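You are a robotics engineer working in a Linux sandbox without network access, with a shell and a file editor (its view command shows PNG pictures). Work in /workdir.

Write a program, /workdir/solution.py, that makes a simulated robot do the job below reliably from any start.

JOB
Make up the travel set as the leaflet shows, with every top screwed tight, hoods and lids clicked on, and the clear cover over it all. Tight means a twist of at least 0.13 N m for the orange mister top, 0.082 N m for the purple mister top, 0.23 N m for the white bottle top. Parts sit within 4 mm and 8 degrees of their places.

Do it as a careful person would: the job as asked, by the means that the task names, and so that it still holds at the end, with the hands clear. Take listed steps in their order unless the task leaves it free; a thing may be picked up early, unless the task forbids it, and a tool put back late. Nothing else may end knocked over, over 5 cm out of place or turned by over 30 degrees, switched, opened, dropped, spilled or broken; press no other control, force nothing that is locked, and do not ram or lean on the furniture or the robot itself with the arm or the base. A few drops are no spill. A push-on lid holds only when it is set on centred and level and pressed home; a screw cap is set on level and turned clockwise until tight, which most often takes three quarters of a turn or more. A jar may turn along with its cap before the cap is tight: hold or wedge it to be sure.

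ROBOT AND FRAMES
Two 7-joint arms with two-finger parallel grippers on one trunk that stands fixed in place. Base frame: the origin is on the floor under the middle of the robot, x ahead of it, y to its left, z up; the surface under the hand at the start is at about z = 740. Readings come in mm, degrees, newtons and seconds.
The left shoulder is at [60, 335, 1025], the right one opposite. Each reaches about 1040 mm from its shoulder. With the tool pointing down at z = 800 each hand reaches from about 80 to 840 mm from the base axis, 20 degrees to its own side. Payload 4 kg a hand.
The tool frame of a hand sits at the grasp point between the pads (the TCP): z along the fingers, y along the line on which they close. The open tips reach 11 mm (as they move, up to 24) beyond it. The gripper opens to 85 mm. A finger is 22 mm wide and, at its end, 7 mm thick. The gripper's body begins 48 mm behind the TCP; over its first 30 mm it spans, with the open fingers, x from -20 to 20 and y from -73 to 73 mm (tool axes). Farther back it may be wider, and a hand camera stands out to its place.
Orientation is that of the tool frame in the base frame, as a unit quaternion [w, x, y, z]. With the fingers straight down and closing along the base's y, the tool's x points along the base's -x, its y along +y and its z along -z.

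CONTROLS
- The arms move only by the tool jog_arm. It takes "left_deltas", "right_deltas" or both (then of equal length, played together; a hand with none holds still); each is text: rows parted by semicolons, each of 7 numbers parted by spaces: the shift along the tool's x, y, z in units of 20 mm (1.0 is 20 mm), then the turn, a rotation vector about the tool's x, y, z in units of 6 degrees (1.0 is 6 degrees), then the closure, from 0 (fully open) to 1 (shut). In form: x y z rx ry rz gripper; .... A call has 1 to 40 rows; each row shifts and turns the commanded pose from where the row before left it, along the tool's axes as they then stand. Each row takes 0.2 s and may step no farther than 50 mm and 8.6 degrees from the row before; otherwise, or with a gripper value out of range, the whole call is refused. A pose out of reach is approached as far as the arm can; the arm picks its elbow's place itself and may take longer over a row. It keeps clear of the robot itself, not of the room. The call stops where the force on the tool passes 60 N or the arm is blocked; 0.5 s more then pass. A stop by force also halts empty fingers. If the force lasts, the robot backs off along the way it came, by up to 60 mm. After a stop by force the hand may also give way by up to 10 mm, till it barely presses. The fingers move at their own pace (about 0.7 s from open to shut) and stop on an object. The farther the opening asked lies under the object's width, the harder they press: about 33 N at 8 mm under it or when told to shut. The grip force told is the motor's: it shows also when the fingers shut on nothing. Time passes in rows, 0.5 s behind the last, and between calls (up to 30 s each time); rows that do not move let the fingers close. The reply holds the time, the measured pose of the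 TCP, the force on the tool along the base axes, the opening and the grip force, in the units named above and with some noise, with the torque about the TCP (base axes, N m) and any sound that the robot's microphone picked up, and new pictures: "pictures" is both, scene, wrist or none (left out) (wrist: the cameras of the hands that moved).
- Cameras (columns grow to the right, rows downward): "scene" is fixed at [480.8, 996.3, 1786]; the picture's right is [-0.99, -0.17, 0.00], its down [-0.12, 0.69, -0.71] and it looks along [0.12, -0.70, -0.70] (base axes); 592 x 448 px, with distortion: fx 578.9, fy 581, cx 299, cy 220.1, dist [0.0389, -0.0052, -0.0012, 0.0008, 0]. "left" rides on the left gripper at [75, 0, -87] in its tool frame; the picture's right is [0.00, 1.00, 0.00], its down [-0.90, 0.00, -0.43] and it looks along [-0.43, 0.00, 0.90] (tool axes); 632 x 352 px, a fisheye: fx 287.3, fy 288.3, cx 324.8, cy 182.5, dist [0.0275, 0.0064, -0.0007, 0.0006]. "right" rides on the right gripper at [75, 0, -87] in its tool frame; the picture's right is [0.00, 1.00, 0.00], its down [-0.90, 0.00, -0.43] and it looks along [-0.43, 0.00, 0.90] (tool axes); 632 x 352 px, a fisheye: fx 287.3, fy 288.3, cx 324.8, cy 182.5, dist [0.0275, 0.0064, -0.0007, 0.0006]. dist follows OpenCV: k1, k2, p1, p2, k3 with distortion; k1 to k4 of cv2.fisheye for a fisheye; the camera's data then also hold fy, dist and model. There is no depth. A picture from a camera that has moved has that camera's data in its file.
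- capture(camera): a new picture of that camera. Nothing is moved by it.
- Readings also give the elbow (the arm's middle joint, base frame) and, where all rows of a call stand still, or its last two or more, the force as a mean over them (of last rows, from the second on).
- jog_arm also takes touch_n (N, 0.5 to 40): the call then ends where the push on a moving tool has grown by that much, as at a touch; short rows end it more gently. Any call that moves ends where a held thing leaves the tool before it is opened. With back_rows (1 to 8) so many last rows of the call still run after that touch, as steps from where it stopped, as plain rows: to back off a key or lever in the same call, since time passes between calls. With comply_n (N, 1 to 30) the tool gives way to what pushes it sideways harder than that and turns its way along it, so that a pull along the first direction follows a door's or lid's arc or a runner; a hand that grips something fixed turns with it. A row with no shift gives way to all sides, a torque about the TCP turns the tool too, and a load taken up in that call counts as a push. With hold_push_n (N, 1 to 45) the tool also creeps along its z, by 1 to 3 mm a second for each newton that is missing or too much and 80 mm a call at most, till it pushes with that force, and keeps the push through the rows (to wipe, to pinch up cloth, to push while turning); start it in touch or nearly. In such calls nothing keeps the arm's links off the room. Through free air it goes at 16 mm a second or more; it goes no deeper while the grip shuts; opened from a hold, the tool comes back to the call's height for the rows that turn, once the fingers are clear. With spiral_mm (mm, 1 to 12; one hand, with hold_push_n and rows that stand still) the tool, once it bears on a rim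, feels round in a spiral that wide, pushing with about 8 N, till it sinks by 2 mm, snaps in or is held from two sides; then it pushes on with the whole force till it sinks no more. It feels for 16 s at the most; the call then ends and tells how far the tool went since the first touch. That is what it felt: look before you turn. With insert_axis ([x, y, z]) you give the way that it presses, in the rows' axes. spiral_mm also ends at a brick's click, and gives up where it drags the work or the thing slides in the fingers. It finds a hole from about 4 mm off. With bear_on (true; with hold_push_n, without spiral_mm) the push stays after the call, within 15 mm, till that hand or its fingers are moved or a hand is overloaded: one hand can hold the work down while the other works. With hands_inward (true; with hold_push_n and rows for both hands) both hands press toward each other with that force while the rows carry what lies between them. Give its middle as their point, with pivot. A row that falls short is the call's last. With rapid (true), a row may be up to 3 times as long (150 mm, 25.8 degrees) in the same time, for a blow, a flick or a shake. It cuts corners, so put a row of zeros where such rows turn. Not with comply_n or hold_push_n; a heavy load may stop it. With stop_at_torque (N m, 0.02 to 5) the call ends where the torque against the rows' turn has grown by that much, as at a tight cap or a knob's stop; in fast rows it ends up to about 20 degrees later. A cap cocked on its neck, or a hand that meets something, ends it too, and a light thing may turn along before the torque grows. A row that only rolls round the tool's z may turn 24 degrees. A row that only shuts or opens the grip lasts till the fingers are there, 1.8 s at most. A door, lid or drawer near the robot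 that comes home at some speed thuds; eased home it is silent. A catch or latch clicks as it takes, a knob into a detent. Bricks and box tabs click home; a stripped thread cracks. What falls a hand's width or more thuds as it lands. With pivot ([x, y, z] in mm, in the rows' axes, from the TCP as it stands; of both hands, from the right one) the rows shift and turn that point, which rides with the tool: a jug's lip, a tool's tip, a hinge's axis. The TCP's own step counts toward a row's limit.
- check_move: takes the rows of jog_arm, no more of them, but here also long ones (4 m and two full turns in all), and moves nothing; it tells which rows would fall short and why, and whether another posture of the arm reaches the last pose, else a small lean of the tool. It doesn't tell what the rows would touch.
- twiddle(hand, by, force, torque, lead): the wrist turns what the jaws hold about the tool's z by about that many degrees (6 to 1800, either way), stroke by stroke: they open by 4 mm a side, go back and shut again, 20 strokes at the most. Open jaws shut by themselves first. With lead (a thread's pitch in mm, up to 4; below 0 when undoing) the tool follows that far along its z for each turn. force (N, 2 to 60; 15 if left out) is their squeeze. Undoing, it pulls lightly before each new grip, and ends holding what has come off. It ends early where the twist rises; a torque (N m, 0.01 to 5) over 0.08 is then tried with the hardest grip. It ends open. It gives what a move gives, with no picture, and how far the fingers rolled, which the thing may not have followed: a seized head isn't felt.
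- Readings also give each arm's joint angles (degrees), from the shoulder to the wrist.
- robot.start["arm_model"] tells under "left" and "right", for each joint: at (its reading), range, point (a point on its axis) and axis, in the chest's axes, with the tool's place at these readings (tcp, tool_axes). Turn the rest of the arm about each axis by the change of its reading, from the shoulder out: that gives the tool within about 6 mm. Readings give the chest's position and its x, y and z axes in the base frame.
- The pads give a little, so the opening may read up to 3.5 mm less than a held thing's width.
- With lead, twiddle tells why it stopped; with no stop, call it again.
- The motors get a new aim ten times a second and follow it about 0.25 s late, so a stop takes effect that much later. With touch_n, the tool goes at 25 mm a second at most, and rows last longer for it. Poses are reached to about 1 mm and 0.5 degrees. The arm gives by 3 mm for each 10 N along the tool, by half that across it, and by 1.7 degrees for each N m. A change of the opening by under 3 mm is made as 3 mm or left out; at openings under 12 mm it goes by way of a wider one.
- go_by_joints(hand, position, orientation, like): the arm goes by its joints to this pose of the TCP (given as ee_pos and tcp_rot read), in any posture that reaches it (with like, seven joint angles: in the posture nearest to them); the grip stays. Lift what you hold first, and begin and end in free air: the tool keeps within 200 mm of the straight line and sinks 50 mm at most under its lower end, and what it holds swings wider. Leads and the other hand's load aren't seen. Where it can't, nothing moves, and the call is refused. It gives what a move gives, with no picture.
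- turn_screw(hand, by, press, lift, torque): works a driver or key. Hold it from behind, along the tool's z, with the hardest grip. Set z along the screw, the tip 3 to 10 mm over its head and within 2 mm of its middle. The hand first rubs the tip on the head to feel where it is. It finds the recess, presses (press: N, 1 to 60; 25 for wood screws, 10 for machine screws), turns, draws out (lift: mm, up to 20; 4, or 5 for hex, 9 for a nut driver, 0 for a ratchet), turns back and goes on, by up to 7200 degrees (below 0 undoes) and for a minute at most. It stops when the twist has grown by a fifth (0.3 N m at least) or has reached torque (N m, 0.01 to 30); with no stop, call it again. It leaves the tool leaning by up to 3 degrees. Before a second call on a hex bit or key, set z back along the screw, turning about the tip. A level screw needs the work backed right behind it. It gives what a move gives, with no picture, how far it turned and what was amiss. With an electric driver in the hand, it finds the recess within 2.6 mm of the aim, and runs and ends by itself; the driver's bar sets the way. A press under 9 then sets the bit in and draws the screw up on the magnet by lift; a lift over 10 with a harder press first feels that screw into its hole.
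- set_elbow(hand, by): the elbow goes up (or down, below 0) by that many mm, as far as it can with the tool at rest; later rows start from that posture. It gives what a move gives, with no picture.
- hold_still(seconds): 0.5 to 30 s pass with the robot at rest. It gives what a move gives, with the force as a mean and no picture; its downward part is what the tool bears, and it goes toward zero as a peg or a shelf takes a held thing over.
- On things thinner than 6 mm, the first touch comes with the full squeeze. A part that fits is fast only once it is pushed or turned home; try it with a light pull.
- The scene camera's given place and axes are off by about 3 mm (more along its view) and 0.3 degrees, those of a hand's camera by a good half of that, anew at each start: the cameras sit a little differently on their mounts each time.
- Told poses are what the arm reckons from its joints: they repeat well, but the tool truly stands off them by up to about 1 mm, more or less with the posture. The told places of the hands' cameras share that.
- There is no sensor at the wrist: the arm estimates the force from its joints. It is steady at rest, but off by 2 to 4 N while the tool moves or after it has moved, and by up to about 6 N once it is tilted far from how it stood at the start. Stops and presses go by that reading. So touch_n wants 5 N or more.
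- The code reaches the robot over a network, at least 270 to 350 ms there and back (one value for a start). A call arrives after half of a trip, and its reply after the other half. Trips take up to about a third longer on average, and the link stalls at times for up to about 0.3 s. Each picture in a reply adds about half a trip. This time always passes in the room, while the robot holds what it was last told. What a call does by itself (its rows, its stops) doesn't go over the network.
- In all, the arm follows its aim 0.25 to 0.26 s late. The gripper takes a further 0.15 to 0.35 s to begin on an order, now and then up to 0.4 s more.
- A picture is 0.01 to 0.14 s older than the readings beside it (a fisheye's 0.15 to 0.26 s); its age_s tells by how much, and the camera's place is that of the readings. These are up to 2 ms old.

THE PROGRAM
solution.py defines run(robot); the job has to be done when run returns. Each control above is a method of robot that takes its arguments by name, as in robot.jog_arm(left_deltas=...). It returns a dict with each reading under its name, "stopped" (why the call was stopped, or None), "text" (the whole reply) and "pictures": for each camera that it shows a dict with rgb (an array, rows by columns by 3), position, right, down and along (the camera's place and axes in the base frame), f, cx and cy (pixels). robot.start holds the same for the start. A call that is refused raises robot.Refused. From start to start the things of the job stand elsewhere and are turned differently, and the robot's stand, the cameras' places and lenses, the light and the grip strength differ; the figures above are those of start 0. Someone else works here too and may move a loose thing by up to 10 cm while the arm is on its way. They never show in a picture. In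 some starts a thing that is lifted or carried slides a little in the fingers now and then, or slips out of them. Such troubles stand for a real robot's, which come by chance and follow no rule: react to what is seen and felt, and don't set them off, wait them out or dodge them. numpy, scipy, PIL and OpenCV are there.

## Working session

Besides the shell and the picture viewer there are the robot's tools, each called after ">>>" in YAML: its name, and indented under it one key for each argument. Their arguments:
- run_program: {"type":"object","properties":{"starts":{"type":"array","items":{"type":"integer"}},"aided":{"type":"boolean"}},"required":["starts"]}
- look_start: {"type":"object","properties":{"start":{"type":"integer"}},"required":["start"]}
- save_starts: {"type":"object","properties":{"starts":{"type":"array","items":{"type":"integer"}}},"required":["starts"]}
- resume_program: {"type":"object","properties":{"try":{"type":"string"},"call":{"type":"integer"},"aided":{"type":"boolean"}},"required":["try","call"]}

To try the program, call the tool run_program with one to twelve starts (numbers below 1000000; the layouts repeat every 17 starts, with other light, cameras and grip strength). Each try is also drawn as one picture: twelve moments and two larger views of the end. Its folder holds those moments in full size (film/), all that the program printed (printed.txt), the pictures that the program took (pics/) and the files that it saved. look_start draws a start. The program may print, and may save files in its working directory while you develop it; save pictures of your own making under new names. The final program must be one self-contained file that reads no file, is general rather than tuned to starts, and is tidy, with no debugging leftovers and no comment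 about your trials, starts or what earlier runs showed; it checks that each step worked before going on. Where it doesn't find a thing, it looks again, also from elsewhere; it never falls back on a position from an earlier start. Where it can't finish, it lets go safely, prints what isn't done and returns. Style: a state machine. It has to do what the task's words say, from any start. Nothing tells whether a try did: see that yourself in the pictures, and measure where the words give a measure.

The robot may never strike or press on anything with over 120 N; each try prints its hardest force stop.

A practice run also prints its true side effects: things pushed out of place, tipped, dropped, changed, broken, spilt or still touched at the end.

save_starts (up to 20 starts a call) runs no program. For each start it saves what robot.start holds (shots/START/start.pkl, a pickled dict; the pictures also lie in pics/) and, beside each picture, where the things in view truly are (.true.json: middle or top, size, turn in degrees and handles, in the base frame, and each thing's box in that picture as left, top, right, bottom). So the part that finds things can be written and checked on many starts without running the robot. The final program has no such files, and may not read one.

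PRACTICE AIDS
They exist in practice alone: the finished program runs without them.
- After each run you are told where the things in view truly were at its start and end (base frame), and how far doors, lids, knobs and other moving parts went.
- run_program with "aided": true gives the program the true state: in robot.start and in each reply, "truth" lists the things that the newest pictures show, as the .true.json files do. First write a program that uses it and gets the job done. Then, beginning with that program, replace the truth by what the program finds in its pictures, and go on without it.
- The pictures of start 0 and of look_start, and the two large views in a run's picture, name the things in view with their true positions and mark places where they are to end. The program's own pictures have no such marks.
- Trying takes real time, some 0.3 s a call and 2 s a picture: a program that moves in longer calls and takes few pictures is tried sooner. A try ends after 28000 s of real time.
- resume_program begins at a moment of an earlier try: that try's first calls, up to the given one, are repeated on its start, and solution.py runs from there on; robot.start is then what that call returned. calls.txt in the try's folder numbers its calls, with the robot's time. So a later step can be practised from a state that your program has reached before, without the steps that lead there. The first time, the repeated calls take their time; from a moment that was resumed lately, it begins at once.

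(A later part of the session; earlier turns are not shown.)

```bash
cd /workdir/dev/src; cat d_find.py
```

```text
class Chart:
    """A grid over part of the table, onto which pictures are laid out at a chosen height."""

    def __init__(self, low, high, pitch):
        self.pitch = pitch
        self.x, self.y = np.meshgrid(np.arange(low[0], high[0], pitch), np.arange(low[1], high[1], pitch))

    @classmethod
    def around(cls, xy, reach, pitch):
        return cls(np.subtract(xy[:2], reach), np.add(xy[:2], reach), pitch)

    def pixels(self, view, z):
        return view.project(np.stack([self.x, self.y, np.full_like(self.x, z)], -1))

    def offsets(self, reach):
        steps = np.arange(-math.ceil(reach / self.pitch), math.ceil(reach / self.pitch) + 1) * self.pitch
        return np.meshgrid(steps, steps)

    @staticmethod
    def average(values, free, kernel):
        """Mean of the visible values under a kernel at each place, and the share of the kernel that is visible."""
        kernel = (kernel / kernel.sum()).astype(np.float32)
        seen = cv2.filter2D(free, -1, kernel, borderType=cv2.BORDER_CONSTANT)
        return cv2.filter2D(values * free, -1, kernel, borderType=cv2.BORDER_CONSTANT) / (seen + 0.05), seen

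    def disc(self, view, likeness, radius, z):
        pixels = self.pixels(view, z)
        return self.average(view.sample(likeness, pixels), view.sample(view.free, pixels),
                            np.hypot(*self.offsets(radius)) <= max(radius, self.pitch))

    def ring(self, view, picture, radius, z):
        """How well the edges round each place follow a circle (-1 to 1), and the share of it that is visible."""
        pixels = self.pixels(view, z)
        image, free = view.sample(picture, pixels), view.sample(view.free, pixels)
        gx, gy = (cv2.Sobel(image, -1, a, 1 - a, scale=0.125 / self.pitch) for a in (1, 0))
        energy = (gx * gx + gy * gy).sum(2) + 0.04 ** 2
        dx, dy = self.offsets(radius + 2 * self.pitch)
        band = np.exp(-0.5 * ((np.hypot(dx, dy) - radius) / (0.6 * self.pitch)) ** 2)
        band, angle = (band / band.sum()).astype(np.float32), 2 * np.arctan2(dy, dx).astype(np.float32)
        fit = (cv2.filter2D((gx * gx - gy * gy).sum(2) / energy * free, -1, band * np.cos(angle))
               + cv2.filter2D(2 * (gx * gy).sum(2) / energy * free, -1, band * np.sin(angle)))
        seen = cv2.filter2D(free, -1, band, borderType=cv2.BORDER_CONSTANT)
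        return fit / (seen + 0.05), seen

    def weight(self, view, z):
        """Views from close above count most."""
        drop = max(view.origin[2] - z, 1.0)
        return (drop ** 2 / (drop ** 2 + (self.x - view.origin[0]) ** 2 + (self.y - view.origin[1]) ** 2)) ** 2

    def peaks(self, score, count, spacing):
        score, found = score.copy(), []
        for _ in range(count):
            index = np.unravel_index(np.argmax(score), score.shape)
            found.append((np.array([self.x[index], self.y[index]]), float(score[index])))
            score[np.hypot(self.x - self.x[index], self.y - self.y[index]) < spacing] = -1
        return found


def evidence(views, chart, kind, foot):
    """For each place of a chart, how much the views speak for such a thing standing there (0 to 1)."""
    total, weights = np.zeros_like(chart.x), 0.0
    levels = np.array((0.7, 0.8, 0.9) if kind in (DROPPER, SPATULA) else (0.15, 0.45, 0.7)) * kind.height
    for view in views:
        weight = chart.weight(view, foot + kind.height)
        if weight.max() < 0.1:
            continue
        likeness = view.likeness(kind.colour)
        discs = [chart.disc(view, likeness, (0.3 if kind is SPATULA else 0.85) * kind.radius_at(h), foot + h)
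                 for h in levels]
        picture = 3 * view.detail() if kind is MISTER else view.log
        rings = [chart.ring(view, picture, r, foot + h) for r, h in kind.rings]
        colour = np.mean([value for value, _ in discs], 0)
        shape = np.maximum(0, np.mean([value for value, _ in rings], 0)) if rings else colour
        weight = weight * np.mean([seen for _, seen in discs + rings], 0) ** 3
        total = total + weight * np.sqrt(np.maximum(0, colour * shape))
        weights = weights + weight
    return (total / (weights + 0.1)) ** 2


def find_fixture(views, chart, kind):
    """The likeliest place of a box-like thing, and how well it fits there (0 to 1)."""
    layers = []
    for *_, z in kind.marks:
        total, weights = 0.0, 0.0
        for view in views:
            pixels = chart.pixels(view, z)
            weight = chart.weight(view, z) * view.sample(view.free, pixels)
            total, weights = total + weight * view.sample(view.likeness(kind.colour), pixels), weights + weight
        layers.append((total / (weights + 0.01)).astype(np.float32))
    dx, dy = chart.offsets(max(math.hypot(max(-a, b), w / 2) for a, b, w, _ in kind.marks) + 12)
    best = (-1.0, None, None)
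    for yaw in np.arange(-90, 90, 3.0):
        u, v = np.tensordot(turn(-yaw)[:2, :2], (dx, dy), 1)
        score = 0.0
        for layer, (a, b, w, _) in zip(layers, kind.marks):
            out = np.maximum(np.abs(u - (a + b) / 2) - (b - a) / 2, np.abs(v) - w / 2)
            inside = np.clip(0.5 - out / chart.pitch, 0, 1)
            border = np.clip(0.5 - (out - 10) / chart.pitch, 0, 1) - inside
            kernel = inside / inside.sum() - 0.7 * border / border.sum()
            score = score + cv2.filter2D(layer, -1, kernel.astype(np.float32), borderType=cv2.BORDER_CONSTANT)
        (xy, value), = chart.peaks(score / len(layers), 1, 1)
        best = max(best, (value, xy, yaw), key=lambda entry: entry[0])
    return Thing(kind, best[1], TABLE, best[2]), best[0]


def fit_case(views, case, reaches=(9, 6, 4, 2.5, 1.5)):
    """Refines the place of the case by its plate and its wells. Returns it with the support."""
    rims = [circle(r, PLATE, int(12 + 1.5 * r)) for _, _, r, _ in WELLS]
    points, tangents = joined([rectangle(302, 126, PLATE, 5)]
                              + [(p + (*well[:2], 0), t) for (p, t), well in zip(rims, WELLS)])

    def model(values, _):
        axes = turn(values[2])
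        return points @ axes.T + point(values, values[3]), tangents @ axes.T, 1.0

    values, support = fit_edges(views, model, (*case.xy, case.yaw, 0.0), (8, 8, 4, 1), reaches)
    return Thing(CASE, values[:2], TABLE, values[2]), support


def fit_part(views, part, freedom, reaches=(3, 2, 1.5), heading=0.0, pivot=0.0):
    """Refines the place of a part by its edges. Returns it with the support.

    freedom is how far it may be expected to shift and to turn, about the point at the height of the pivot,
    along and about three axes: that of the heading, that across it and the vertical.
    """
    kind, frame, own = part.kind, turn(heading), part.frame
    edges = {view: outline(kind, (view.origin - part.centre()) @ own) for view in views}

    def placement(values):
        axes = Rotation.from_rotvec(frame @ values[3:6], degrees=True).as_matrix() @ own
        return part.centre(pivot) + frame @ values[:3] - pivot * axes[:, 2], axes

    def model(values, view):
        foot, axes = placement(values)
        points, tangents, shown = edges[view]
        outward = np.where(np.abs(tangents[:, 2:]) < 0.1, np.cross(tangents, UP), unit(points * (1, 1, 0)))
        return (points + values[6] * outward) @ axes.T + foot, tangents @ axes.T, shown

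    spin = freedom[5] if kind in (COVER, SPATULA) or not part.upright else 0.01
    values, support = fit_edges(views, model, np.zeros(7), (*freedom[:5], spin, 0.3), reaches)
    foot, axes = placement(values)
    spun = swung(axes[:, 2]).T @ axes[:, 0]
    yaw = part.yaw + wrap(math.degrees(math.atan2(spun[1], spun[0])) - part.yaw)
    return Thing(kind, foot[:2], foot[2], yaw, tuple(axes[:, 2])), support


class Search:
    """The search for a round part that may stand, lie or lean in any way."""

    def __init__(self, views, kind):
        self.views, self.kind = views, kind
        self.random = np.random.default_rng(0)
        self.centre = (kind.height - kind.tail) / 2
        eyes = [self.centre * UP + 200 * np.array([math.sin(a), 0, math.cos(a)]) for a in np.radians(np.arange(0, 181, 5))]
        self.points, self.tangents, self.shown = map(np.array, zip(*(outline(kind, eye, 4.5) for eye in eyes)))
        self.body = np.vstack([circle(0.7 * (3 if kind is SPATULA else kind.radius_at(h)), h, 5)[0]
                               for h in np.linspace(*kind.tinted, 6)])
        self.maps = [np.dstack([view.grain(kind is MISTER), view.likeness(kind.colour), view.free]) for view in views]

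    def scores(self, middles, axes, blur):
        """How well each of many placements agrees with the edges and the colours in the views (0 to 1)."""
        edges = colours = weights = 0.0
        for view, maps in zip(self.views, self.maps):
            maps = cv2.GaussianBlur(maps * maps[..., 3:], (0, 0), blur)
            eye = view.origin - middles
            index = np.rint(np.degrees(np.arccos((unit(eye) * axes).sum(1))) / 5).astype(int)
            across = unit(np.cross(axes, eye))
            frames, feet = np.stack([np.cross(across, axes), across, axes], 1), (middles - self.centre * axes)[:, None]
            points = feet + self.points[index] @ frames
            pixels = view.project(points)
            u, v = np.moveaxis(unit(view.project(points + 0.2 * self.tangents[index] @ frames) - pixels), -1, 0)
            seen, inside = view.sample(maps, pixels), view.sample(maps, view.project(feet + self.body @ frames))
            agreement = (v * v - u * u) * seen[..., 0] - 2 * u * v * seen[..., 1]
            weight = (eye[:, 2] ** 2 / (eye ** 2).sum(1)) ** 2
            edges = edges + weight * (agreement * self.shown[index]).sum(1) / (0.6 * self.shown[index].sum(1) + 0.4 * self.shown.sum(1).mean())
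            colours = colours + weight * inside[..., 2].mean(1)
            weights = weights + weight * inside[..., 3].mean(1)
        return np.maximum(edges, 0) * np.sqrt(colours / (weights + 0.3)) / (weights + 0.3)

    def seeds(self, chart, things, count=120):
        """The places where the part's colour is seen from all sides, other than inside known things."""
        levels, scores = np.arange(TABLE + 5, 880, 8.0), []
        likeness = [cv2.GaussianBlur(maps[..., 2:] * maps[..., 3:], (0, 0), 3) for maps in self.maps]
        for z in levels:
            total = sum(chart.weight(view, z)[..., None] * view.sample(image, chart.pixels(view, z))
                        for view, image in zip(self.views, likeness))
            scores.append(total[..., 0] / (total[..., 1] + 0.3))
        places = np.stack(np.broadcast_arrays(chart.x, chart.y, levels[:, None, None]), -1).reshape(-1, 3)
        places, found = places[np.argsort(-np.ravel(scores))[:40 * count]], []
        for thing in things:
            places = places[thing.distance(places) > (-22 if thing.kind is CASE else 0)]
        while len(places) and len(found) < count:
            found.append(places[0])
            places = places[np.linalg.norm(places - places[0], axis=1) > 0.5 * self.kind.radius + 3]
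        return np.reshape(found, (-1, 3))

    def grounded(self, middles, axes):
        """The placements, raised where they would reach into the table."""
        radii, heights = np.array(self.kind.profile).T
        lowest = ((heights - self.centre) * axes[:, 2:] - radii * np.hypot(axes[:, :1], axes[:, 1:2])).min(1)
        return middles + np.maximum(0, TABLE - 1 - middles[:, 2] - lowest)[:, None] * UP

    def best(self, chart, things):
        """The likeliest placement and its score."""
        seeds = np.repeat(self.seeds(chart, things), 50, 0)
        if not len(seeds):
            return None, 0.0
        axes = unit(self.random.normal(size=seeds.shape) * np.resize([(1, 1, 0.2), (1, 1, 1), (0.1, 0.1, 1)], seeds.shape))
        middles = self.grounded(seeds + (self.centre - np.mean(self.kind.tinted)) * axes, axes)
        order = np.argsort(-self.scores(middles, axes, 4.0))
        for keep, step in zip(np.geomspace(150, 6, 10).astype(int), np.geomspace(1, 0.12, 10)):
            middles, axes = (np.repeat(values[order[:keep], None], 2400 // keep, 1) for values in (middles, axes))
            tinted = middles - (self.centre - np.mean(self.kind.tinted)) * axes
            axes[:, 1:] = unit(axes[:, 1:] + 0.25 * step * self.random.normal(size=axes[:, 1:].shape))
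            tinted[:, 1:] += 5 * step * self.random.normal(size=axes[:, 1:].shape)
            axes[:, 1::4] *= -1
            middles = tinted + (self.centre - np.mean(self.kind.tinted)) * axes
            axes = axes.reshape(-1, 3)
            middles = self.grounded(middles.reshape(-1, 3), axes)
            scores = self.scores(middles, axes, 0.5 + 3 * step)
            order = scores.reshape(keep, -1).argmax(1) + np.arange(keep) * (len(scores) // keep)
            order = order[np.argsort(-scores[order])]
        return Thing.about(self.kind, middles[order[0]], axes[order[0]]), scores[order[0]]


class Table:
    """What is known of the things on the table."""

    WHOLE = Chart((480, -500), (960, 620), 3)
    FRONT = Chart((490, -480), (860, 440), 2)

    def __init__(self):
        self.case = self.rack = None
        self.loose, self.placed, self.refuted = [], [], []

    def things(self, without=None):
        things = [self.case, self.rack] + self.loose + [thing for _, thing in self.placed]
        return [thing for thing in things if thing is not None and thing is not without]

    def in_well(self, well):
        return [thing for at, thing in self.placed if at == well]

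    def well(self, well):
        return self.case.xy if well is None else self.case.at(*WELLS[well][:2])

    def move_case(self, case):
        self.case = case
        for well, thing in self.placed:
            thing.xy, thing.axis = self.well(well), tuple(UP)

    def find_case(self, views, chart):
        rough, _ = find_fixture(views, chart, CASE)
        near = sorted(views, key=lambda view: apart(view.origin, rough.xy))[:4]
        yaws = [self.case.yaw + wrap(rough.yaw - self.case.yaw, 180)] if self.case else [rough.yaw, rough.yaw - 180]
        case, support = max((fit_case(near, Thing(CASE, rough.xy, TABLE, yaw)) for yaw in yaws), key=lambda fit: fit[1])
        if support < 0.3:
            raise Trouble('the case is not to be seen')
        self.move_case(case)

    def refine_case(self, view):
        """Brings the place of the case up to date from a close view."""
        clear = view.without([thing for _, thing in self.placed], 1)
        case, support = fit_case([clear], self.case)
        if support < 0.5:
            self.find_case([view], Chart.around(self.case.xy, 290, 3))
            case, support = fit_case([view.without([thing for _, thing in self.placed], 1)], self.case)
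        if support < 0.4:
            raise Trouble('the case is not to be seen')
        self.move_case(case)

    def confirm_case(self, view):
        case, support = fit_case([view.without([thing for _, thing in self.placed], 1)], self.case, (2.5, 1.5))
        if support < 0.45 or apart(case.xy, self.case.xy) > 4:
            raise Trouble('the case is not where it was seen')

    def read(self, views, wanted):
        """Finds the case, the rack and the parts that are still wanted (a list of kinds)."""
        self.find_case(views, self.WHOLE)
        self.loose = []
        views = [view.without(self.things(self.rack)) for view in views]
        self._find_rack(views, [kind for kind in RACK_HOLES if kind in wanted])
        cover, score = find_fixture(views, self.WHOLE, COVER)
        views = [view.without([self.rack] + self.loose) for view in views]
        if score > 0.15:
            self.loose.append(cover)
        for kind in LOOSE:
            if kind is MISTER and score > 0.15:
                views = [view.without([cover]) for view in views]
            found = self._find_loose(views, kind, wanted.count(kind)) if kind in wanted else []
            self.loose += found
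            views = [view.without(found) for view in views]

    def _find_rack(self, views, contents):
        rack, _ = find_fixture(views, self.WHOLE, RACK)
        if self.rack:
            yaws = [self.rack.yaw + wrap(rack.yaw - self.rack.yaw, 180)]
        else:
            yaws = [rack.yaw, rack.yaw - 180]
        options = []
        for turned in (Thing(RACK, rack.xy, TABLE, yaw) for yaw in yaws):
            charts = [Chart.around(turned.at(RACK_HOLES[kind]), 14, 1) for kind in contents]
            peaks = [chart.peaks(evidence(views, chart, kind, kind.foot), 1, 1)[0] for chart, kind in zip(charts, contents)]
            found = [Thing(kind, xy, kind.foot, turned.yaw) for kind, (xy, score) in zip(contents, peaks) if score > 0.05]
            options.append((sum(score for _, score in peaks), turned, found))
        _, self.rack, found = max(options, key=lambda option: option[0])
        self.loose += found

    def _find_loose(self, views, kind, count):
        chart = self.FRONT
        score = evidence(views, chart, kind, TABLE)
        ground = np.stack([chart.x, chart.y, np.full_like(chart.x, TABLE + 1)], -1)
        for thing in self.things():
            score[thing.distance(ground) < kind.radius - 5] = 0
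        for other, xy in self.refuted:
            score[np.hypot(chart.x - xy[0], chart.y - xy[1]) < 15] *= 0.3 if other is kind else 1
        return [Thing(kind, xy) for xy, value in chart.peaks(score, count, 2 * kind.radius - 2) if value > 0.04]

    def disturbed(self, view):
        """Whether a loose thing near the hand stands elsewhere than it did."""
        for thing in self.loose:
            if thing.kind is not COVER and apart(thing.xy, view.origin) < 200:
                chart = Chart.around(thing.xy, 135, 2.5)
                score = evidence([view.without(self.things(thing))], chart, thing.kind, thing.foot)
                away = np.hypot(chart.x - thing.xy[0], chart.y - thing.xy[1])
                if score[away < 112].max() > max(0.1, 3 * score[away < 9].max()):
                    return True
        return False

    def locate(self, view, part):
        """Measures the place of a standing part in a close view."""
        if part.kind is COVER:
            rough, score = find_fixture([view], Chart.around(part.xy, 70, 1.5), COVER)
            rough.yaw = part.yaw + wrap(rough.yaw - part.yaw, 180)
        else:
            chart = Chart.around(part.xy, 20 + part.kind.radius, 1)
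            score = evidence([view], chart, part.kind, part.foot)
            score = score * (np.hypot(chart.x - part.xy[0], chart.y - part.xy[1]) < 16)
            crest, score = score >= 0.6 * score.max(), score.max()
            rough = Thing(part.kind, np.array([chart.x[crest].mean(), chart.y[crest].mean()]), part.foot, part.yaw)
        found, support = fit_part(view, rough, (3, 3, 0.3, 0.1, 0.1, 5), (5, 3, 2, 1.5))
        if score < 0.05 or support < 0.25:
            self.refuted.append((part.kind, part.xy))
            raise Trouble('the %s is not where it was seen' % part.kind.name)
        part.xy, part.yaw = found.xy, found.yaw
```

```bash
cd /workdir/dev/src; cat e_arm.py f_plan.py
```

```text
# ------------------------------------------------------------------------------------------------ moving

GRIP_DEPTH = 12.0
SHOULDERS = {'left': np.array([60.0, 335.0, 1025.0]), 'right': np.array([60.0, -335.0, 1025.0])}
REACH, FULL_REACH = 712.0, 724.0


def bearing(side, xy):
    return math.degrees(math.atan2(xy[1] - SHOULDERS[side][1], xy[0] - SHOULDERS[side][0]))


@dataclass(frozen=True, eq=False)
class Pose:
    """Where the point between the finger tips is, and the hand's attitude."""
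    grip: np.ndarray
    heading: float
    lean: float

    @classmethod
    def of(cls, tcp, axes):
        _, y, z = axes.T
        heading = math.degrees(math.atan2(y[0], -y[1]))
        return cls(tcp + GRIP_DEPTH * z, heading, math.degrees(math.atan2(z @ turn(heading)[:, 0], -z[2])))

    @property
    def axes(self):
        return attitude(self.heading, self.lean)

    @property
    def tcp(self):
        return self.grip - GRIP_DEPTH * self.axes[:, 2]

    @property
    def ahead(self):
        return turn(self.heading)[:, 0]

    def shifted(self, shift):
        return Pose(self.grip + shift, self.heading, self.lean)

    def over(self, xy):
        return Pose(point(xy, self.grip[2]), self.heading, self.lean)

    def at_height(self, z):
        return Pose(point(self.grip, z), self.heading, self.lean)

    def toward(self, other, share):
        return Pose(self.grip + share * (other.grip - self.grip),
                    self.heading + share * wrap(other.heading - self.heading),
                    self.lean + share * (other.lean - self.lean))

    def arm_line(self, side):
        """From a shoulder to the wrist."""
        return self.tcp - 309.5 * self.axes[:, 2] - SHOULDERS[side]

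    def stretch(self, side):
        return np.linalg.norm(self.arm_line(side))

    def within_reach(self, side):
        """The same pose, drawn toward the shoulder as far as need be."""
        x, y, z = self.arm_line(side)
        share = min(1.0, math.sqrt(REACH ** 2 - z ** 2) / math.hypot(x, y))
        return self.shifted((share - 1) * np.array([x, y, 0.0]))


PARKED = {'left': Pose(np.array([400.0, 450.0, 1040.0]), 20, 10),
          'right': Pose(np.array([400.0, -450.0, 1040.0]), -20, 10)}


class Arm:
    """One arm with its gripper and camera. It keeps track of the pose that it was last told."""

    def __init__(self, robot, side, reading):
        self.robot, self.side, self.reading = robot, side, reading
        self.width = min(85.0, self.opening)
        self.told_tcp, self.told_axes = self.tcp, self.axes
        self.parked, self.sounds = False, []
        self.camera_offset, self.white = np.zeros(3), None

    def read(self, name):
        return np.array(self.reading['%s_%s' % (self.side, name)], float)

    @property
    def tcp(self):
        return self.read('ee_pos')

    @property
    def axes(self):
        return Rotation.from_quat(np.roll(self.read('tcp_rot'), -1)).as_matrix()

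    @property
    def pose(self):
        return Pose.of(self.tcp, self.axes)

    @property
    def told(self):
        return Pose.of(self.told_tcp, self.told_axes)

    @property
    def opening(self):
        return float(self.read('opening'))

    @property
    def push(self):
        return self.read('wrist_force')[2]

    @property
    def holding(self):
        return self.opening > self.width + 1.8

    def heard(self, *sounds):
        return any(sound in text for text in self.sounds for sound in sounds)

    def resync(self, share=1.0):
        """Takes the measured pose for the told one, so that the next move makes up for the difference."""
        error = Rotation.from_matrix(self.axes @ self.told_axes.T).as_rotvec()
        self.told_tcp = self.told_tcp + share * (self.tcp - self.told_tcp)
        self.told_axes = Rotation.from_rotvec(share * error).as_matrix() @ self.told_axes

    def _note(self, reply):
        self.reading.clear()
        self.reading.update(reply)
        self.sounds += [text for text in reply['text'].splitlines() if text.startswith('heard')]

    def move(self, *stages, pace=35.0, swing=7.5, rest=0, **options):
        """Goes through stages, each a pose or an opening. Returns whether a touch, if allowed for, ended the move."""
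        self.parked = False
        rows = []
        for stage in stages:
            if isinstance(stage, Pose):
                start = self.told
                angle = math.hypot(wrap(stage.heading - start.heading), stage.lean - start.lean)
                count = max(1, math.ceil(max(np.linalg.norm(stage.grip - start.grip) / pace, angle / swing)))
                rows += [self._row(start.toward(stage, (i + 1) / count)) for i in range(count)]
            else:
                self.width = min(85.0, max(0.0, stage))
                rows.append(self._row())
        rows += [self._row()] * rest
        for first in range(0, len(rows), 40):
            self._note(self.robot.jog_arm(**{self.side + '_deltas': '; '.join(rows[first:first + 40])}, **options))
            stopped = self.reading['stopped']
            if stopped or 'out of reach' in self.reading['text']:
                self.resync()
                if stopped and options.keys() & {'touch_n', 'spiral_mm'} and 'held thing left' not in stopped:
                    return True
                raise Trouble('the %s arm stopped: %s' % (self.side, stopped or 'out of reach'))
        return False

    def _row(self, pose=None):
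        row = np.zeros(6)
        if pose is not None:
            row[:3] = self.told_axes.T @ (pose.tcp - self.told_tcp) / 20
            row[3:] = Rotation.from_matrix(self.told_axes.T @ pose.axes).as_rotvec(degrees=True) / 6
            self.told_tcp, self.told_axes = pose.tcp, pose.axes
        return ' '.join('%.5f' % value for value in (*row, 1 - self.width / 85))

    def line_up(self, pose, tolerance, spot=(0.0, 0.0, GRIP_DEPTH)):
        """Comes down to a pose again and again, till a spot (tool frame) is where it should be, seen from above."""
        for _ in range(6):
            self.move(pose.shifted(8 * UP), pose, pace=8)
            if apart(self.tcp + self.axes @ spot, pose.tcp + pose.axes @ spot) < tolerance:
                return
            self.resync(0.75)

    def rise(self, height=TRAVEL_HEIGHT):
        """Goes straight up out of the work, and on to a height at which nothing is in the way."""
        self.resync()
        if self.told.grip[2] < height - 5:
            heights = np.arange(self.told.grip[2], height, 30)[1:]
            self.move(*(self.told.at_height(z).within_reach(self.side) for z in (*heights, height)))

    def travel(self, pose):
        """A long move of the empty hand through free air, into a posture that suits the work."""
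        self.rise()
        self.parked = False
        pose = pose.within_reach(self.side)
        first_joint = (1 if self.side == 'right' else -1) * bearing(self.side, pose.grip) - 35
        self._note(self.robot.go_by_joints(
            hand=self.side, position=pose.tcp.tolist(), like=[first_joint, 40, -60, 100, 70, 45, -60],
            orientation=np.roll(Rotation.from_matrix(pose.axes).as_quat(), 1).tolist()))
        self.resync()
        if self.reading['stopped']:
            raise Trouble('the %s arm stopped: %s' % (self.side, self.reading['stopped']))

    def park(self):
        if not self.parked:
            self.travel(PARKED[self.side])
            self.parked = True

    def look(self, *stages):
        """Takes a picture, at rest at the end of a move."""
        self.move(*stages, rest=2, pictures='wrist')
        pictures = self.reading.get('pictures') or {}
        if self.side not in pictures:
            pictures = self.robot.capture(camera=self.side)['pictures']
        return View(pictures[self.side], self.tcp, self.axes, self.opening, self.camera_offset, self.white)

    def calibrate(self, views):
        """Learns the camera's true place and its colour cast from some views, and gives them back corrected."""
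        self.camera_offset, self.white = camera_offset(views), np.median([view.table for view in views], 0)
        return [View(view.picture, view.tcp, view.tool, view.opening, self.camera_offset, self.white) for view in views]


class Load:
    """A part as it sits in a hand, in the tool's frame."""

    def __init__(self, part, tcp, axes):
        self.kind = part.kind
        self.foot, self.axis = axes.T @ (part.centre() - tcp), axes.T @ part.axis
        self.yaw = part.yaw - Pose.of(tcp, axes).heading

    def at(self, tcp, axes):
        foot = tcp + axes @ self.foot
        return Thing(self.kind, foot[:2], foot[2], self.yaw + Pose.of(tcp, axes).heading, tuple(axes @ self.axis))

    def pose(self, xy, foot, heading):
        """The hand's pose that holds the part upright at a place."""
        lean = math.degrees(math.atan2(self.axis[0], -self.axis[2]))
        return Pose(point(xy, foot) - attitude(heading, lean) @ (self.foot - (0, 0, GRIP_DEPTH)), heading, lean)

    def underside(self, tail):
        """Points (tool frame) of the part's underside, and of what hangs from it."""
        if self.kind is COVER:
            points = np.vstack([rectangle(310, width, 0, 12)[0] for width in range(14, 135, 24)]) @ turn(self.yaw).T
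        else:
            points = np.vstack([circle(self.kind.radius * share, 0, 12)[0] for share in (0.4, 1)] + [circle(3, -tail, 4)[0]])
        pose = self.pose((0, 0), 0, 0)
        return (points - pose.tcp) @ pose.axes


# ---------------------------------------------------------------------------------------------- planning

@dataclass(frozen=True)
class Grasp:
    """How a kind of thing is held: height of the grip over its foot, its width there, and the hand's leans."""
    height: float
    width: float
    leans: tuple = (37, 30, 44, 23, 14, 5)
    squeeze: float = 9.0
    tail: float = 0.0

    @property
    def wide(self):
        return self.width + 13

    @property
    def loose(self):
        return self.width + 7


GRASPS = {MISTER: Grasp(60, 33), CAP: Grasp(19, 27), POT: Grasp(28.5, 42.6, (25, 32, 18, 8)),
          LID: Grasp(17, 45, (25, 32, 39, 15, 5)), FUNNEL: Grasp(52, 11, (25, 32, 18, 8)),
          DROPPER: Grasp(70, 14, (18, 24, 30)), SPATULA: Grasp(68, 16, (18, 24, 30)),
          COVER: Grasp(131, 15.5, (50, 44, 56), 12),
          **dict.fromkeys((GREEN, YELLOW, PINK), Grasp(55, 36)),
          **dict.fromkeys((ORANGE_TOP, PURPLE_TOP), Grasp(17.5, 24, tail=68)),
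          **dict.fromkeys((ORANGE_HOOD, PURPLE_HOOD), Grasp(19, 22, squeeze=5))}
# The hand that holds a bottle in its well does so with the very tips, this far short of the bottle's axis.
HOLD_BACK = 4.0


@dataclass(frozen=True)
class Step:
    """A part and its well. Heights of its foot: on the rim, set in, and fastened by a twist (N m) or a click."""
    kind: object
    well: int
    rim: float
    seat: float
    home: float = None
    twist: float = None

    def __str__(self):
        return self.kind.name + ('' if self.well is None else ' at well %d' % (self.well + 1))


STEPS = (*(Step(kind, well, PLATE, 748) for well, kind in enumerate((MISTER, MISTER, GREEN, YELLOW, PINK))),
         Step(ORANGE_TOP, 0, 838, 828, 824.5, 0.13), Step(PURPLE_TOP, 1, 838, 828, 824.5, 0.082),
         Step(ORANGE_HOOD, 0, 862.5, 843, 842), Step(PURPLE_HOOD, 1, 862.5, 843, 842),
         *(Step(CAP, well, 834, 825, 821, 0.23) for well in (2, 3, 4)),
         *(Step(POT, well, PLATE, 758) for well in (5, 6)), *(Step(LID, well, 788, 782, 779) for well in (5, 6)),
         Step(FUNNEL, 7, PLATE, 758), Step(DROPPER, 8, PLATE, 748), Step(SPATULA, 9, PLATE, 748),
         Step(COVER, None, PLATE, 761))


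def hand_at(pose, opening):
    return pose.tcp + hand_points(round(opening)) @ pose.axes.T


def clearance(points, things, floor=TABLE):
    """The least distance of some points from the table and the things on it."""
    points = points[points[:, 2] < 900]
    gaps = [25.0, points[:, 2].min(initial=900) - floor]
    for thing in things:
        near = points[np.abs(points[:, :2] - thing.xy).max(1) < (175 if isinstance(thing.kind, Fixture) else 50)]
        gaps.append(thing.distance(near).min(initial=25))
    return min(gaps)


def around(xy, things):
    """The things other than the part that stands at a place."""
    return [thing for thing in things if apart(thing.xy, xy) > 8 or thing.kind in (CASE, RACK)]


def rate(side, pose, opening, things, rise):
    """How good a pose is to work in. It is less than 0 if the hand doesn't fit or can't rise from there."""
    spare = min(REACH - pose.stretch(side), FULL_REACH - pose.shifted(rise * UP).stretch(side))
    if spare < 0:
        return spare
    points = hand_at(pose, opening)
    least = clearance(points, things) - 1
    if least < 0:
        return least
    beside = [thing for thing in things if thing.distance(point(pose.grip, TABLE)) > 0]
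    aside = wrap(pose.heading - bearing(side, pose.grip))
    return min(clearance(points, beside, 0), 12) + 4 * min(spare / 120, 1) + 3 * math.cos(math.radians(aside)) ** 3


def best_pose(side, thing, lean, opening, things):
    """The best pose of a hand on a standing thing, with its rating."""
    grasp = GRASPS[thing.kind]
    grip = point(thing.xy, thing.foot + grasp.height)
    headings = bearing(side, grip) + np.arange(-72, 73, 8)
    if thing.kind in (SPATULA, COVER):
        square = thing.yaw + (90 if thing.kind is SPATULA else 0)
        headings = [bearing(side, grip) + wrap(square - bearing(side, grip), 180)]
    rise = (1005 - grip[2]) if thing.kind is COVER else 60 + 0.6 * grasp.tail
    others = around(thing.xy, things)
    poses = [Pose(grip, heading, lean) for heading in headings]
    return max(((rate(side, pose, opening, others, rise), pose) for pose in poses), key=lambda entry: entry[0])


def plan_transfer(part, goal, things):
    """Chooses the hand, and its poses for taking a part and for leaving it as the goal stands. None if there is none."""
    grasp, plans = GRASPS[part.kind], []
    things = [thing for thing in things if thing is not part]
    for side in HANDS:
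        for rank, lean in enumerate(grasp.leans):
            first, take = best_pose(side, part, lean, grasp.wide, things)
            second, leave = best_pose(side, goal, lean, grasp.loose, things) if first >= 0 else (-1, None)
            if second >= 0:
                plans.append((min(first, second) + 0.3 * max(first, second) - 1.5 * rank, side, take, leave))
    return max(plans, key=lambda plan: plan[0])[1:] if plans else None


def free_spots(part, things):
    """The part, imagined at the roomiest free places of the table's front, the best first."""
    spots = []
    for x in range(545, 680, 15):
        for y in range(-300, 301, 30):
            for yaw in ((0, -45, -90) if part.kind is COVER else (part.yaw,)):
                spot = Thing(part.kind, np.array([x, y], float), TABLE, yaw)
                outline = np.vstack(spot.hulls())
                room = min([outline[:, 0].min() - 490] + [thing.distance(outline).min() for thing in things
                                                          if thing is not part])
                if room > 12:
                    spots.append((min(room, 50) - 0.03 * apart(spot.xy, part.xy), spot))
    return [spot for _, spot in sorted(spots, key=lambda entry: -entry[0])]


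def clear_height(start, end, opening, things, load=None, margin=10):
    """The lowest height, from that of the end on, at which the hand and its load (tool frame) get from start to end."""
    shares = np.linspace(0, 1, 2 + int(apart(start.grip, end.grip) / 15 + abs(wrap(end.heading - start.heading)) / 8))
    height = end.grip[2]
    for pose in (start.toward(end, share) for share in shares):
        while height < 1020:
            level = pose.at_height(height)
            points = [hand_at(level, opening)] + ([] if load is None else [level.tcp + load @ level.axes.T])
            if clearance(np.vstack(points), things) >= margin:
                break
            height += 3
    return height


def plan_screwing(top, case, things):
    """Chooses the hand that turns a top and the ends of its stroke, and the other hand's pose on the bottle."""
    grasp, plans = GRASPS[top.kind], []
    others = around(top.xy, things)
    across = wrap(case.yaw + 90, 180)
    for side, away in (('left', 1), ('right', -1)):
        holds = [Pose(point(top.xy, 795), across + away * angle, 70) for angle in range(20, -11, -5)]
        holds = [pose.shifted(-HOLD_BACK * pose.ahead) for pose in holds]
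        hold = next((pose for pose in holds if clearance(hand_at(pose, 45), others) > 4), None)
        if hold is None:
            continue
        other_hand = cKDTree(hand_at(hold, 36))
        for lean in (40, 46, 52, 58):
            stroke = []
            for heading in np.sort(hold.heading - away * np.arange(68, 121, 2.5))[::-1]:
                pose = Pose(point(top.xy, top.foot + grasp.height), heading, lean)
                points = hand_at(pose.shifted(-4 * UP), grasp.loose)
                fits = (pose.shifted(20 * UP).stretch(side) < REACH and clearance(points, others) > 4
                        and other_hand.query(points, distance_upper_bound=20)[0].min() > 8)
                stroke = stroke + [pose] if fits else []
                if len(stroke) > 4:
                    plans.append((len(stroke) - 0.1 * lean, side, stroke[0], stroke[-1], hold))
    if not plans:
        raise Trouble('the hands have no room to screw on the ' + top.kind.name)
    return max(plans, key=lambda plan: plan[0])[1:]
```

```bash
cd /workdir/dev/src; cat g_job.py
```

```text
# ----------------------------------------------------------------------------------------------- the job

# Where the cameras go to see the whole table, and how that round is varied (shift, heading) when it is made again.
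SURVEY = {'right': ((560, -330), (560, -100), (730, -100), (730, -330)),
          'left': ((560, 370), (560, 120), (730, 120), (730, 370))}
SURVEY_VARIANTS = (((0, 0), 0), ((25, 60), 12), ((-25, -60), -12))
# Where a part is tried (ahead, aside) when it stays on the rim.
PROBES = [(0.0, 0.0)] + [radius * turn(360 * (i + 0.5 * ring) / count)[:2, 0]
                         for ring, (radius, count) in enumerate(((0.9, 6), (1.8, 10))) for i in range(count)]
TRIES = 5
# Degrees by which a hand gives for each N m.
GIVE = 1.7


class Job:
    """The state machine. Each state is a method that returns the next one."""

    def __init__(self, robot):
        self.robot = robot
        reading = dict(robot.start)
        self.arms = {side: Arm(robot, side, reading) for side in HANDS}
        self.table = Table()
        self.todo = list(STEPS)
        self.surveys = self.failures = 0
        self.arm = self.part = self.load = self.take = self.leave = self.target = None
        self.spot = None
        self.fastening = False

    @property
    def step(self):
        return self.todo[0]

    @property
    def grasp(self):
        return GRASPS[self.step.kind]

    @property
    def carried(self):
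        return self.load.at(self.arm.tcp, self.arm.axes)

    def other(self, arm):
        return self.arms['left' if arm.side == 'right' else 'right']

    def run(self):
        state = self.survey
        while state:
            try:
                state = state()
            except (Trouble, self.robot.Refused) as trouble:
                print('%s: %s' % (state.__name__, trouble))
                self.failures += 1
                state = self.recover if self.failures < TRIES else self.give_up if self.failures < TRIES + 3 else None
        print('Not done: ' + ', '.join(map(str, self.todo)) if self.todo else 'The travel set is made up.')

    # Finding and taking a part.

    def survey(self):
        shift, heading = SURVEY_VARIANTS[self.surveys % len(SURVEY_VARIANTS)]
        self.surveys += 1
        views = []
        for side, places in SURVEY.items():
            arm = self.arms[side]
            self.other(arm).park()
            camera = attitude(heading, 25) @ (75, 0, -87 - GRIP_DEPTH)
            poses = [Pose(point(np.add(xy, shift), 1040) - camera, heading, 25).within_reach(side) for xy in places]
            arm.travel(poses[0].at_height(TRAVEL_HEIGHT))
            seen = [arm.look(85, pose) for pose in poses]
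            views += arm.calibrate(seen) if arm.white is None else seen
        self.table.read(views, [step.kind for step in self.todo[self.fastening:]])
        return self.fasten if self.fastening else self.choose

    def choose(self):
        step, things = self.step, self.table.things()
        goal = Thing(step.kind, self.table.well(step.well), step.seat, self.table.case.yaw)
        parts = sorted((part for part in self.table.loose if part.kind is step.kind), key=lambda part: apart(part.xy, goal.xy))
        if not parts:
            raise Trouble('no %s is to be seen' % step.kind.name)
        for self.part in parts:
            plan, self.spot = plan_transfer(self.part, goal, things), None
            if plan:
                break
        else:
            # No one grip serves both ends, so the part is set down on the way and taken anew.
            others = self.table.things(self.part)
            for self.spot in free_spots(self.part, things)[:40] if step.kind.foot == TABLE else ():
                plan = plan_transfer(self.spot, goal, others) and plan_transfer(self.part, self.spot, things)
                if plan:
                    break
            else:
                raise Trouble('no hand has room or reach for the ' + step.kind.name)
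        side, self.take, self.leave = plan
        self.arm = self.arms[side]
        return self.approach

    def approach(self):
        arm, part = self.arm, self.part
        self.other(arm).park()
        if part.kind is COVER and not self.spot:
            # The cover hides most of the case once it is in the hand.
            arm.travel(self.leave.at_height(TRAVEL_HEIGHT).shifted(-90 * self.leave.ahead))
            self.table.refine_case(arm.look(85))
        arm.travel(self.take.at_height(TRAVEL_HEIGHT))
        view = arm.look(self.grasp.wide)
        if not self.failures and self.table.disturbed(view):
            raise Trouble('something has been moved')
        before = Thing(part.kind, part.xy, part.foot, part.yaw)
        self.table.locate(arm.look(self.take.at_height(part.top[2] + 24).within_reach(arm.side)), part)
        if apart(before.xy, part.xy) > 5:
            return self.choose
        self.take = Pose(point(part.xy, self.take.grip[2]), self.take.heading + part.yaw - before.yaw, self.take.lean)
        return self.grip

    def grip(self):
        arm, grasp = self.arm, self.grasp
        arm.line_up(self.take.at_height(self.part.top[2] + 20), 1.2)
        if arm.move(self.take, pace=5, touch_n=8):
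            raise Trouble('the hand touched something on its way down')
        arm.move(grasp.width - grasp.squeeze, rest=1)
        if not arm.holding or abs(arm.opening - grasp.width) > 3:
            raise Trouble('the fingers did not close on the ' + self.part.kind.name)
        pose = arm.pose
        self.part.xy = pose.grip[:2] + pose.ahead[:2] * ((self.part.xy - pose.grip[:2]) @ pose.ahead[:2])
        self.load = Load(self.part, arm.tcp, arm.axes)
        self.table.loose.remove(self.part)
        return self.set_down if self.spot else self.aim

    # Bringing it to its place.

    def carry(self, pose):
        """Lifts the load just clear of what is on the way, and brings it to a pose."""
        arm = self.arm
        arm.resync()
        start = arm.told
        height = clear_height(start, pose, arm.opening, self.table.things(), self.load.underside(self.grasp.tail))
        height = max(height, start.grip[2])
        way = [start.toward(pose, share).at_height(height) for share in np.linspace(0, 1, 5)]
        way[1:-1] = [between.within_reach(arm.side) for between in way[1:-1]]
        arm.move(start.at_height(min(height, start.grip[2] + 30)), pace=10)
        arm.move(*way, pose, pace=22, swing=5)

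    def set_down(self):
        """Stands the load on a free place of the table."""
        arm, spot = self.arm, self.spot
        heading = spot.yaw - self.load.yaw if spot.kind is COVER else self.leave.heading
        heading = self.leave.heading + wrap(heading - self.leave.heading, 180)
        self.carry(self.load.pose(spot.xy, TABLE + 15 + self.grasp.tail, heading))
        arm.move(self.load.pose(spot.xy, TABLE - 3, heading), pace=2.5, touch_n=6)
        part = self.carried
        self.let_go()
        self.table.loose.append(Thing(part.kind, part.xy, TABLE, part.yaw))
        return self.choose

    def aim(self):
        """Looks at the load and at its place in one picture, from a little way back."""
        arm, step, grasp, table = self.arm, self.step, self.grasp, self.table
        over = self.load.pose(table.well(step.well), step.rim + grasp.tail + 6, self.leave.heading)
        back = 0
        if step.kind is not COVER:
            drop = over.grip[2] + 122 - step.rim
            back = min(step.kind.radius, 20) + 4 + drop * max(0.12, step.kind.radius / 115)
        pose = over.shifted(-back * over.ahead)
        pose = pose.at_height(clear_height(pose, over, arm.opening, table.things(), self.load.underside(grasp.tail), 5))
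        self.carry(pose)
        view = arm.look()
        self.measure_load(view)
        if step.kind is COVER:
            table.confirm_case(view)
        else:
            view = view.without([self.carried])
            table.refine_case(view)
        self.target = table.well(step.well)
        if apart(self.target, over.grip) > 12:
            return self.aim
        if table.in_well(step.well):
            below, support = fit_part(view, table.in_well(step.well)[-1], (0.5, 0.5, 0.5, 2, 2, 0), (4, 3, 2, 1.5))
            if support < 0.25:
                raise Trouble('the %s is not in its well' % below.kind.name)
            self.target = below.top[:2]
        if step.kind in (COVER, SPATULA):
            heading = self.leave.heading + wrap(table.case.yaw - self.load.yaw - self.leave.heading, 180)
            self.leave = Pose(self.leave.grip, heading, self.leave.lean)
        return self.insert

    def measure_load(self, view):
        if not self.arm.holding:
            raise Trouble('the %s has left the fingers' % self.step.kind.name)
        part, support = fit_part(view, self.carried, (1.5, 0.3, 0.5, 0.3, 1.0, 1.0),
                                 heading=self.arm.pose.heading, pivot=self.grasp.height)
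        if support > 0.3:
            self.load = Load(part, view.tcp, view.tool)

    def insert(self):
        """Lowers the load into its place, and feels about for it if it stays on the rim."""
        arm, step, load = self.arm, self.step, self.load
        heading = self.leave.heading
        arm.sounds.clear()
        above = load.pose(self.target, step.rim + 3, heading)
        arm.line_up(above.at_height(arm.told.grip[2]), 1.0, load.foot)
        if arm.told.grip[2] > above.grip[2] + 12 and arm.move(above, pace=5, touch_n=7):
            raise Trouble('the %s touched something on its way down' % step.kind.name)
        for probe in PROBES:
            xy = self.target + turn(heading)[:2, :2] @ probe
            arm.line_up(load.pose(xy, step.rim + 2.5, heading), 0.35, load.foot)
            bottom = arm.told.shifted((step.seat - 3 - self.carried.foot) * UP)
            arm.move(bottom, pace=2.5, touch_n=6)
            if step.seat + 2.5 < self.carried.foot < step.rim - 3:
                arm.move(bottom.shifted(-8 * UP), pace=2.5, touch_n=9)
            if self.carried.foot < step.seat + 2.5:
                return self.press if step.home and not step.twist else self.release
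            arm.move(arm.told.shifted(6 * UP), pace=6)
        raise Trouble('the %s does not go in' % step.kind.name)

    def push_home(self, limit, slipped):
        """Pushes down in small steps till something clicks, the force has reached a limit, or slipped() holds."""
        arm, start = self.arm, self.arm.told
        for depth in range(3, 70, 3):
            if arm.heard('snap', 'click') or arm.push > limit or slipped():
                break
            arm.move(start.shifted(-depth * (UP + 0.15 * start.ahead)), rest=2)
        arm.move(start, pace=8)

    def press(self):
        self.push_home(28, lambda: self.carried.foot < self.step.home - 3)
        return self.release

    def let_go(self):
        self.arm.resync()
        self.arm.move(self.grasp.loose, rest=1)
        self.load = None
        self.arm.move(self.arm.told.shifted(30 * UP), pace=10)

    def release(self):
        step, table = self.step, self.table
        self.let_go()
        self.part = Thing(step.kind, table.well(step.well), step.seat, table.case.yaw)
        table.placed.append((step.well, self.part))
        self.fastening = True
        return self.check if step.home is None or self.arm.heard('snap', 'click') else self.fasten

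    # Making it fast.

    def fasten(self):
        if self.step.twist:
            return self.screw
        return self.check if self.step.home is None else self.press_with_tips

    def press_with_tips(self):
        step, part = self.step, self.part
        _, pose = best_pose(self.arm.side, part, 25, 0, self.table.things())
        arm = self.arm
        arm.travel(pose.at_height(TRAVEL_HEIGHT))
        view = arm.look(self.grasp.wide, pose.at_height(part.top[2] + 30))
        seen, _ = fit_part(view, part, (3, 3, 1, 1, 1, 0), (8, 5, 3, 2))
        pose = pose.over(seen.top).shifted(4.8 * pose.ahead)
        arm.move(0)
        arm.line_up(pose.at_height(part.top[2] + 24), 0.8)
        arm.sounds.clear()
        arm.move(pose.at_height(part.top[2] + 8), pace=2.5, touch_n=6)
        self.push_home(52, lambda: arm.pose.grip[2] < part.top[2] + 6)
        arm.move(arm.told.shifted(15 * UP), self.grasp.wide)
        if not arm.heard('snap', 'click'):
            raise Trouble('the %s has not clicked on' % step.kind.name)
        return self.check

    def screw(self):
        """One hand holds the bottle and feels the twist, the other turns the top stroke by stroke."""
        step, grasp, table, top = self.step, self.grasp, self.table, self.part
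        side, first, last, hold = plan_screwing(top, table.case, table.things())
        self.arm = arm = self.arms[side]
        holder = self.other(arm)
        entry = first.toward(last, np.clip((first.heading - hold.heading - math.copysign(95, first.heading - hold.heading))
                                           / (first.heading - last.heading), 0, 1))
        holder.park()
        arm.travel(entry.at_height(1000).shifted(-200 * entry.ahead))
        self.hold_bottle(holder, hold)

        arm.move(grasp.wide, entry.at_height(TRAVEL_HEIGHT).within_reach(side))
        view = arm.look(entry.at_height(top.top[2] + 22).within_reach(side))
        seen, support = fit_part(view, top, (3, 3, 1, 0.5, 0.5, 0), (8, 5, 3, 2))
        if support < 0.25:
            raise Trouble('the %s is not on its bottle' % step.kind.name)
        entry, first, last = (pose.over(seen.centre(10)) for pose in (entry, first, last))
        arm.resync()
        if arm.move(grasp.loose, entry, pace=5, touch_n=8):
            raise Trouble('the hand touched something on its way down')

        at_rest, turned, tight = holder.pose.heading, 0.0, 0
        while turned < 800 and tight < 2:
            sunk = (step.seat - step.home) * min(1.0, turned / 450) * UP
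            arm.move(grasp.loose, first.shifted(-sunk))
            arm.resync(0.6)
            arm.move(first.shifted(-sunk), grasp.width - grasp.squeeze, first.shifted(-sunk - 3 * UP),
                     last.shifted(-sunk - 4 * UP), swing=6, rest=2)
            if not (arm.holding and holder.holding):
                raise Trouble('the %s or its bottle has left the fingers' % step.kind.name)
            twist = wrap(at_rest - holder.pose.heading) / GIVE
            log('    stroke %.0f twist %.2f' % (turned, twist), arm.pose.grip - arm.told.grip)
            turned += first.heading - last.heading
            tight = tight + 1 if twist > max(1.25 * step.twist, 0.25) else 0
        arm.move(last.shifted(-sunk), grasp.loose, entry)
        arm.rise()
        arm.move(arm.told.shifted(-150 * entry.ahead + 40 * UP))
        holder.move(45, rest=1)
        holder.rise()
        holder.park()
        if tight < 2:
            raise Trouble('the %s does not get tight' % step.kind.name)
        return self.check

    def hold_bottle(self, holder, hold):
        table = self.table
        bottle = table.in_well(self.step.well)[0]
        holder.travel(hold.at_height(TRAVEL_HEIGHT).shifted(-60 * hold.ahead))
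        before = bottle.xy
        table.refine_case(holder.look(85, hold.at_height(900).shifted(-40 * hold.ahead)))
        if apart(before, bottle.xy) > 10:
            raise Trouble('the case has been moved')
        hold = hold.shifted(point(bottle.xy - before, 0))
        width = GRASPS[bottle.kind].width
        holder.move(width + 9)
        holder.line_up(hold.at_height(885), 0.8)
        if holder.move(hold, pace=5, touch_n=8):
            raise Trouble('the hand touched something on its way down')
        holder.move(width - 9, rest=1)
        if not holder.holding:
            raise Trouble('the fingers did not close on the ' + bottle.kind.name)

    def check(self):
        """Makes sure by a look from above that the part stands in its place."""
        arm, step, part = self.arm, self.step, self.part
        part.foot = step.home or step.seat
        pose = Pose(point(part.xy, max(part.top[2] + 30, 900)), bearing(arm.side, part.xy), 37)
        if step.kind is COVER:
            pose = arm.told.at_height(930)
        arm.rise(pose.grip[2])
        view = arm.look(self.grasp.wide + 10, pose.within_reach(arm.side))
        if step.kind is not COVER:
            self.table.refine_case(view)
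        seen, support = fit_part(view, part, (2, 2, 0.5, 1, 1, 3), (5, 3, 2, 1.5), pivot=part.kind.height)
        if support < 0.25 or apart(seen.top, part.xy) > 5:
            raise Trouble('the %s does not stand in its place' % step.kind.name)
        print('done:', step)
        self.todo.pop(0)
        self.failures, self.fastening = 0, False
        self.table.refuted.clear()
        return self.choose if self.todo else self.finish

    # Ending.

    def recover(self):
        if self.load and self.arm.holding:
            return self.set_down if self.spot else self.aim
        self.load = None
        self.clear_hands()
        return self.survey

    def clear_hands(self):
        for arm in sorted(self.arms.values(), key=lambda arm: -arm.pose.grip[2]):
            if not arm.parked:
                arm.resync()
                arm.move(arm.opening + 7 if arm.holding else max(arm.opening, arm.width), rest=1)
                arm.park()

    def give_up(self):
        if self.load and self.arm.holding:
            self.spot = free_spots(self.part, self.table.things())[0]
            self.set_down()
        return self.finish

    def finish(self):
        self.clear_hands()


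def run(robot):
    Job(robot).run()
```

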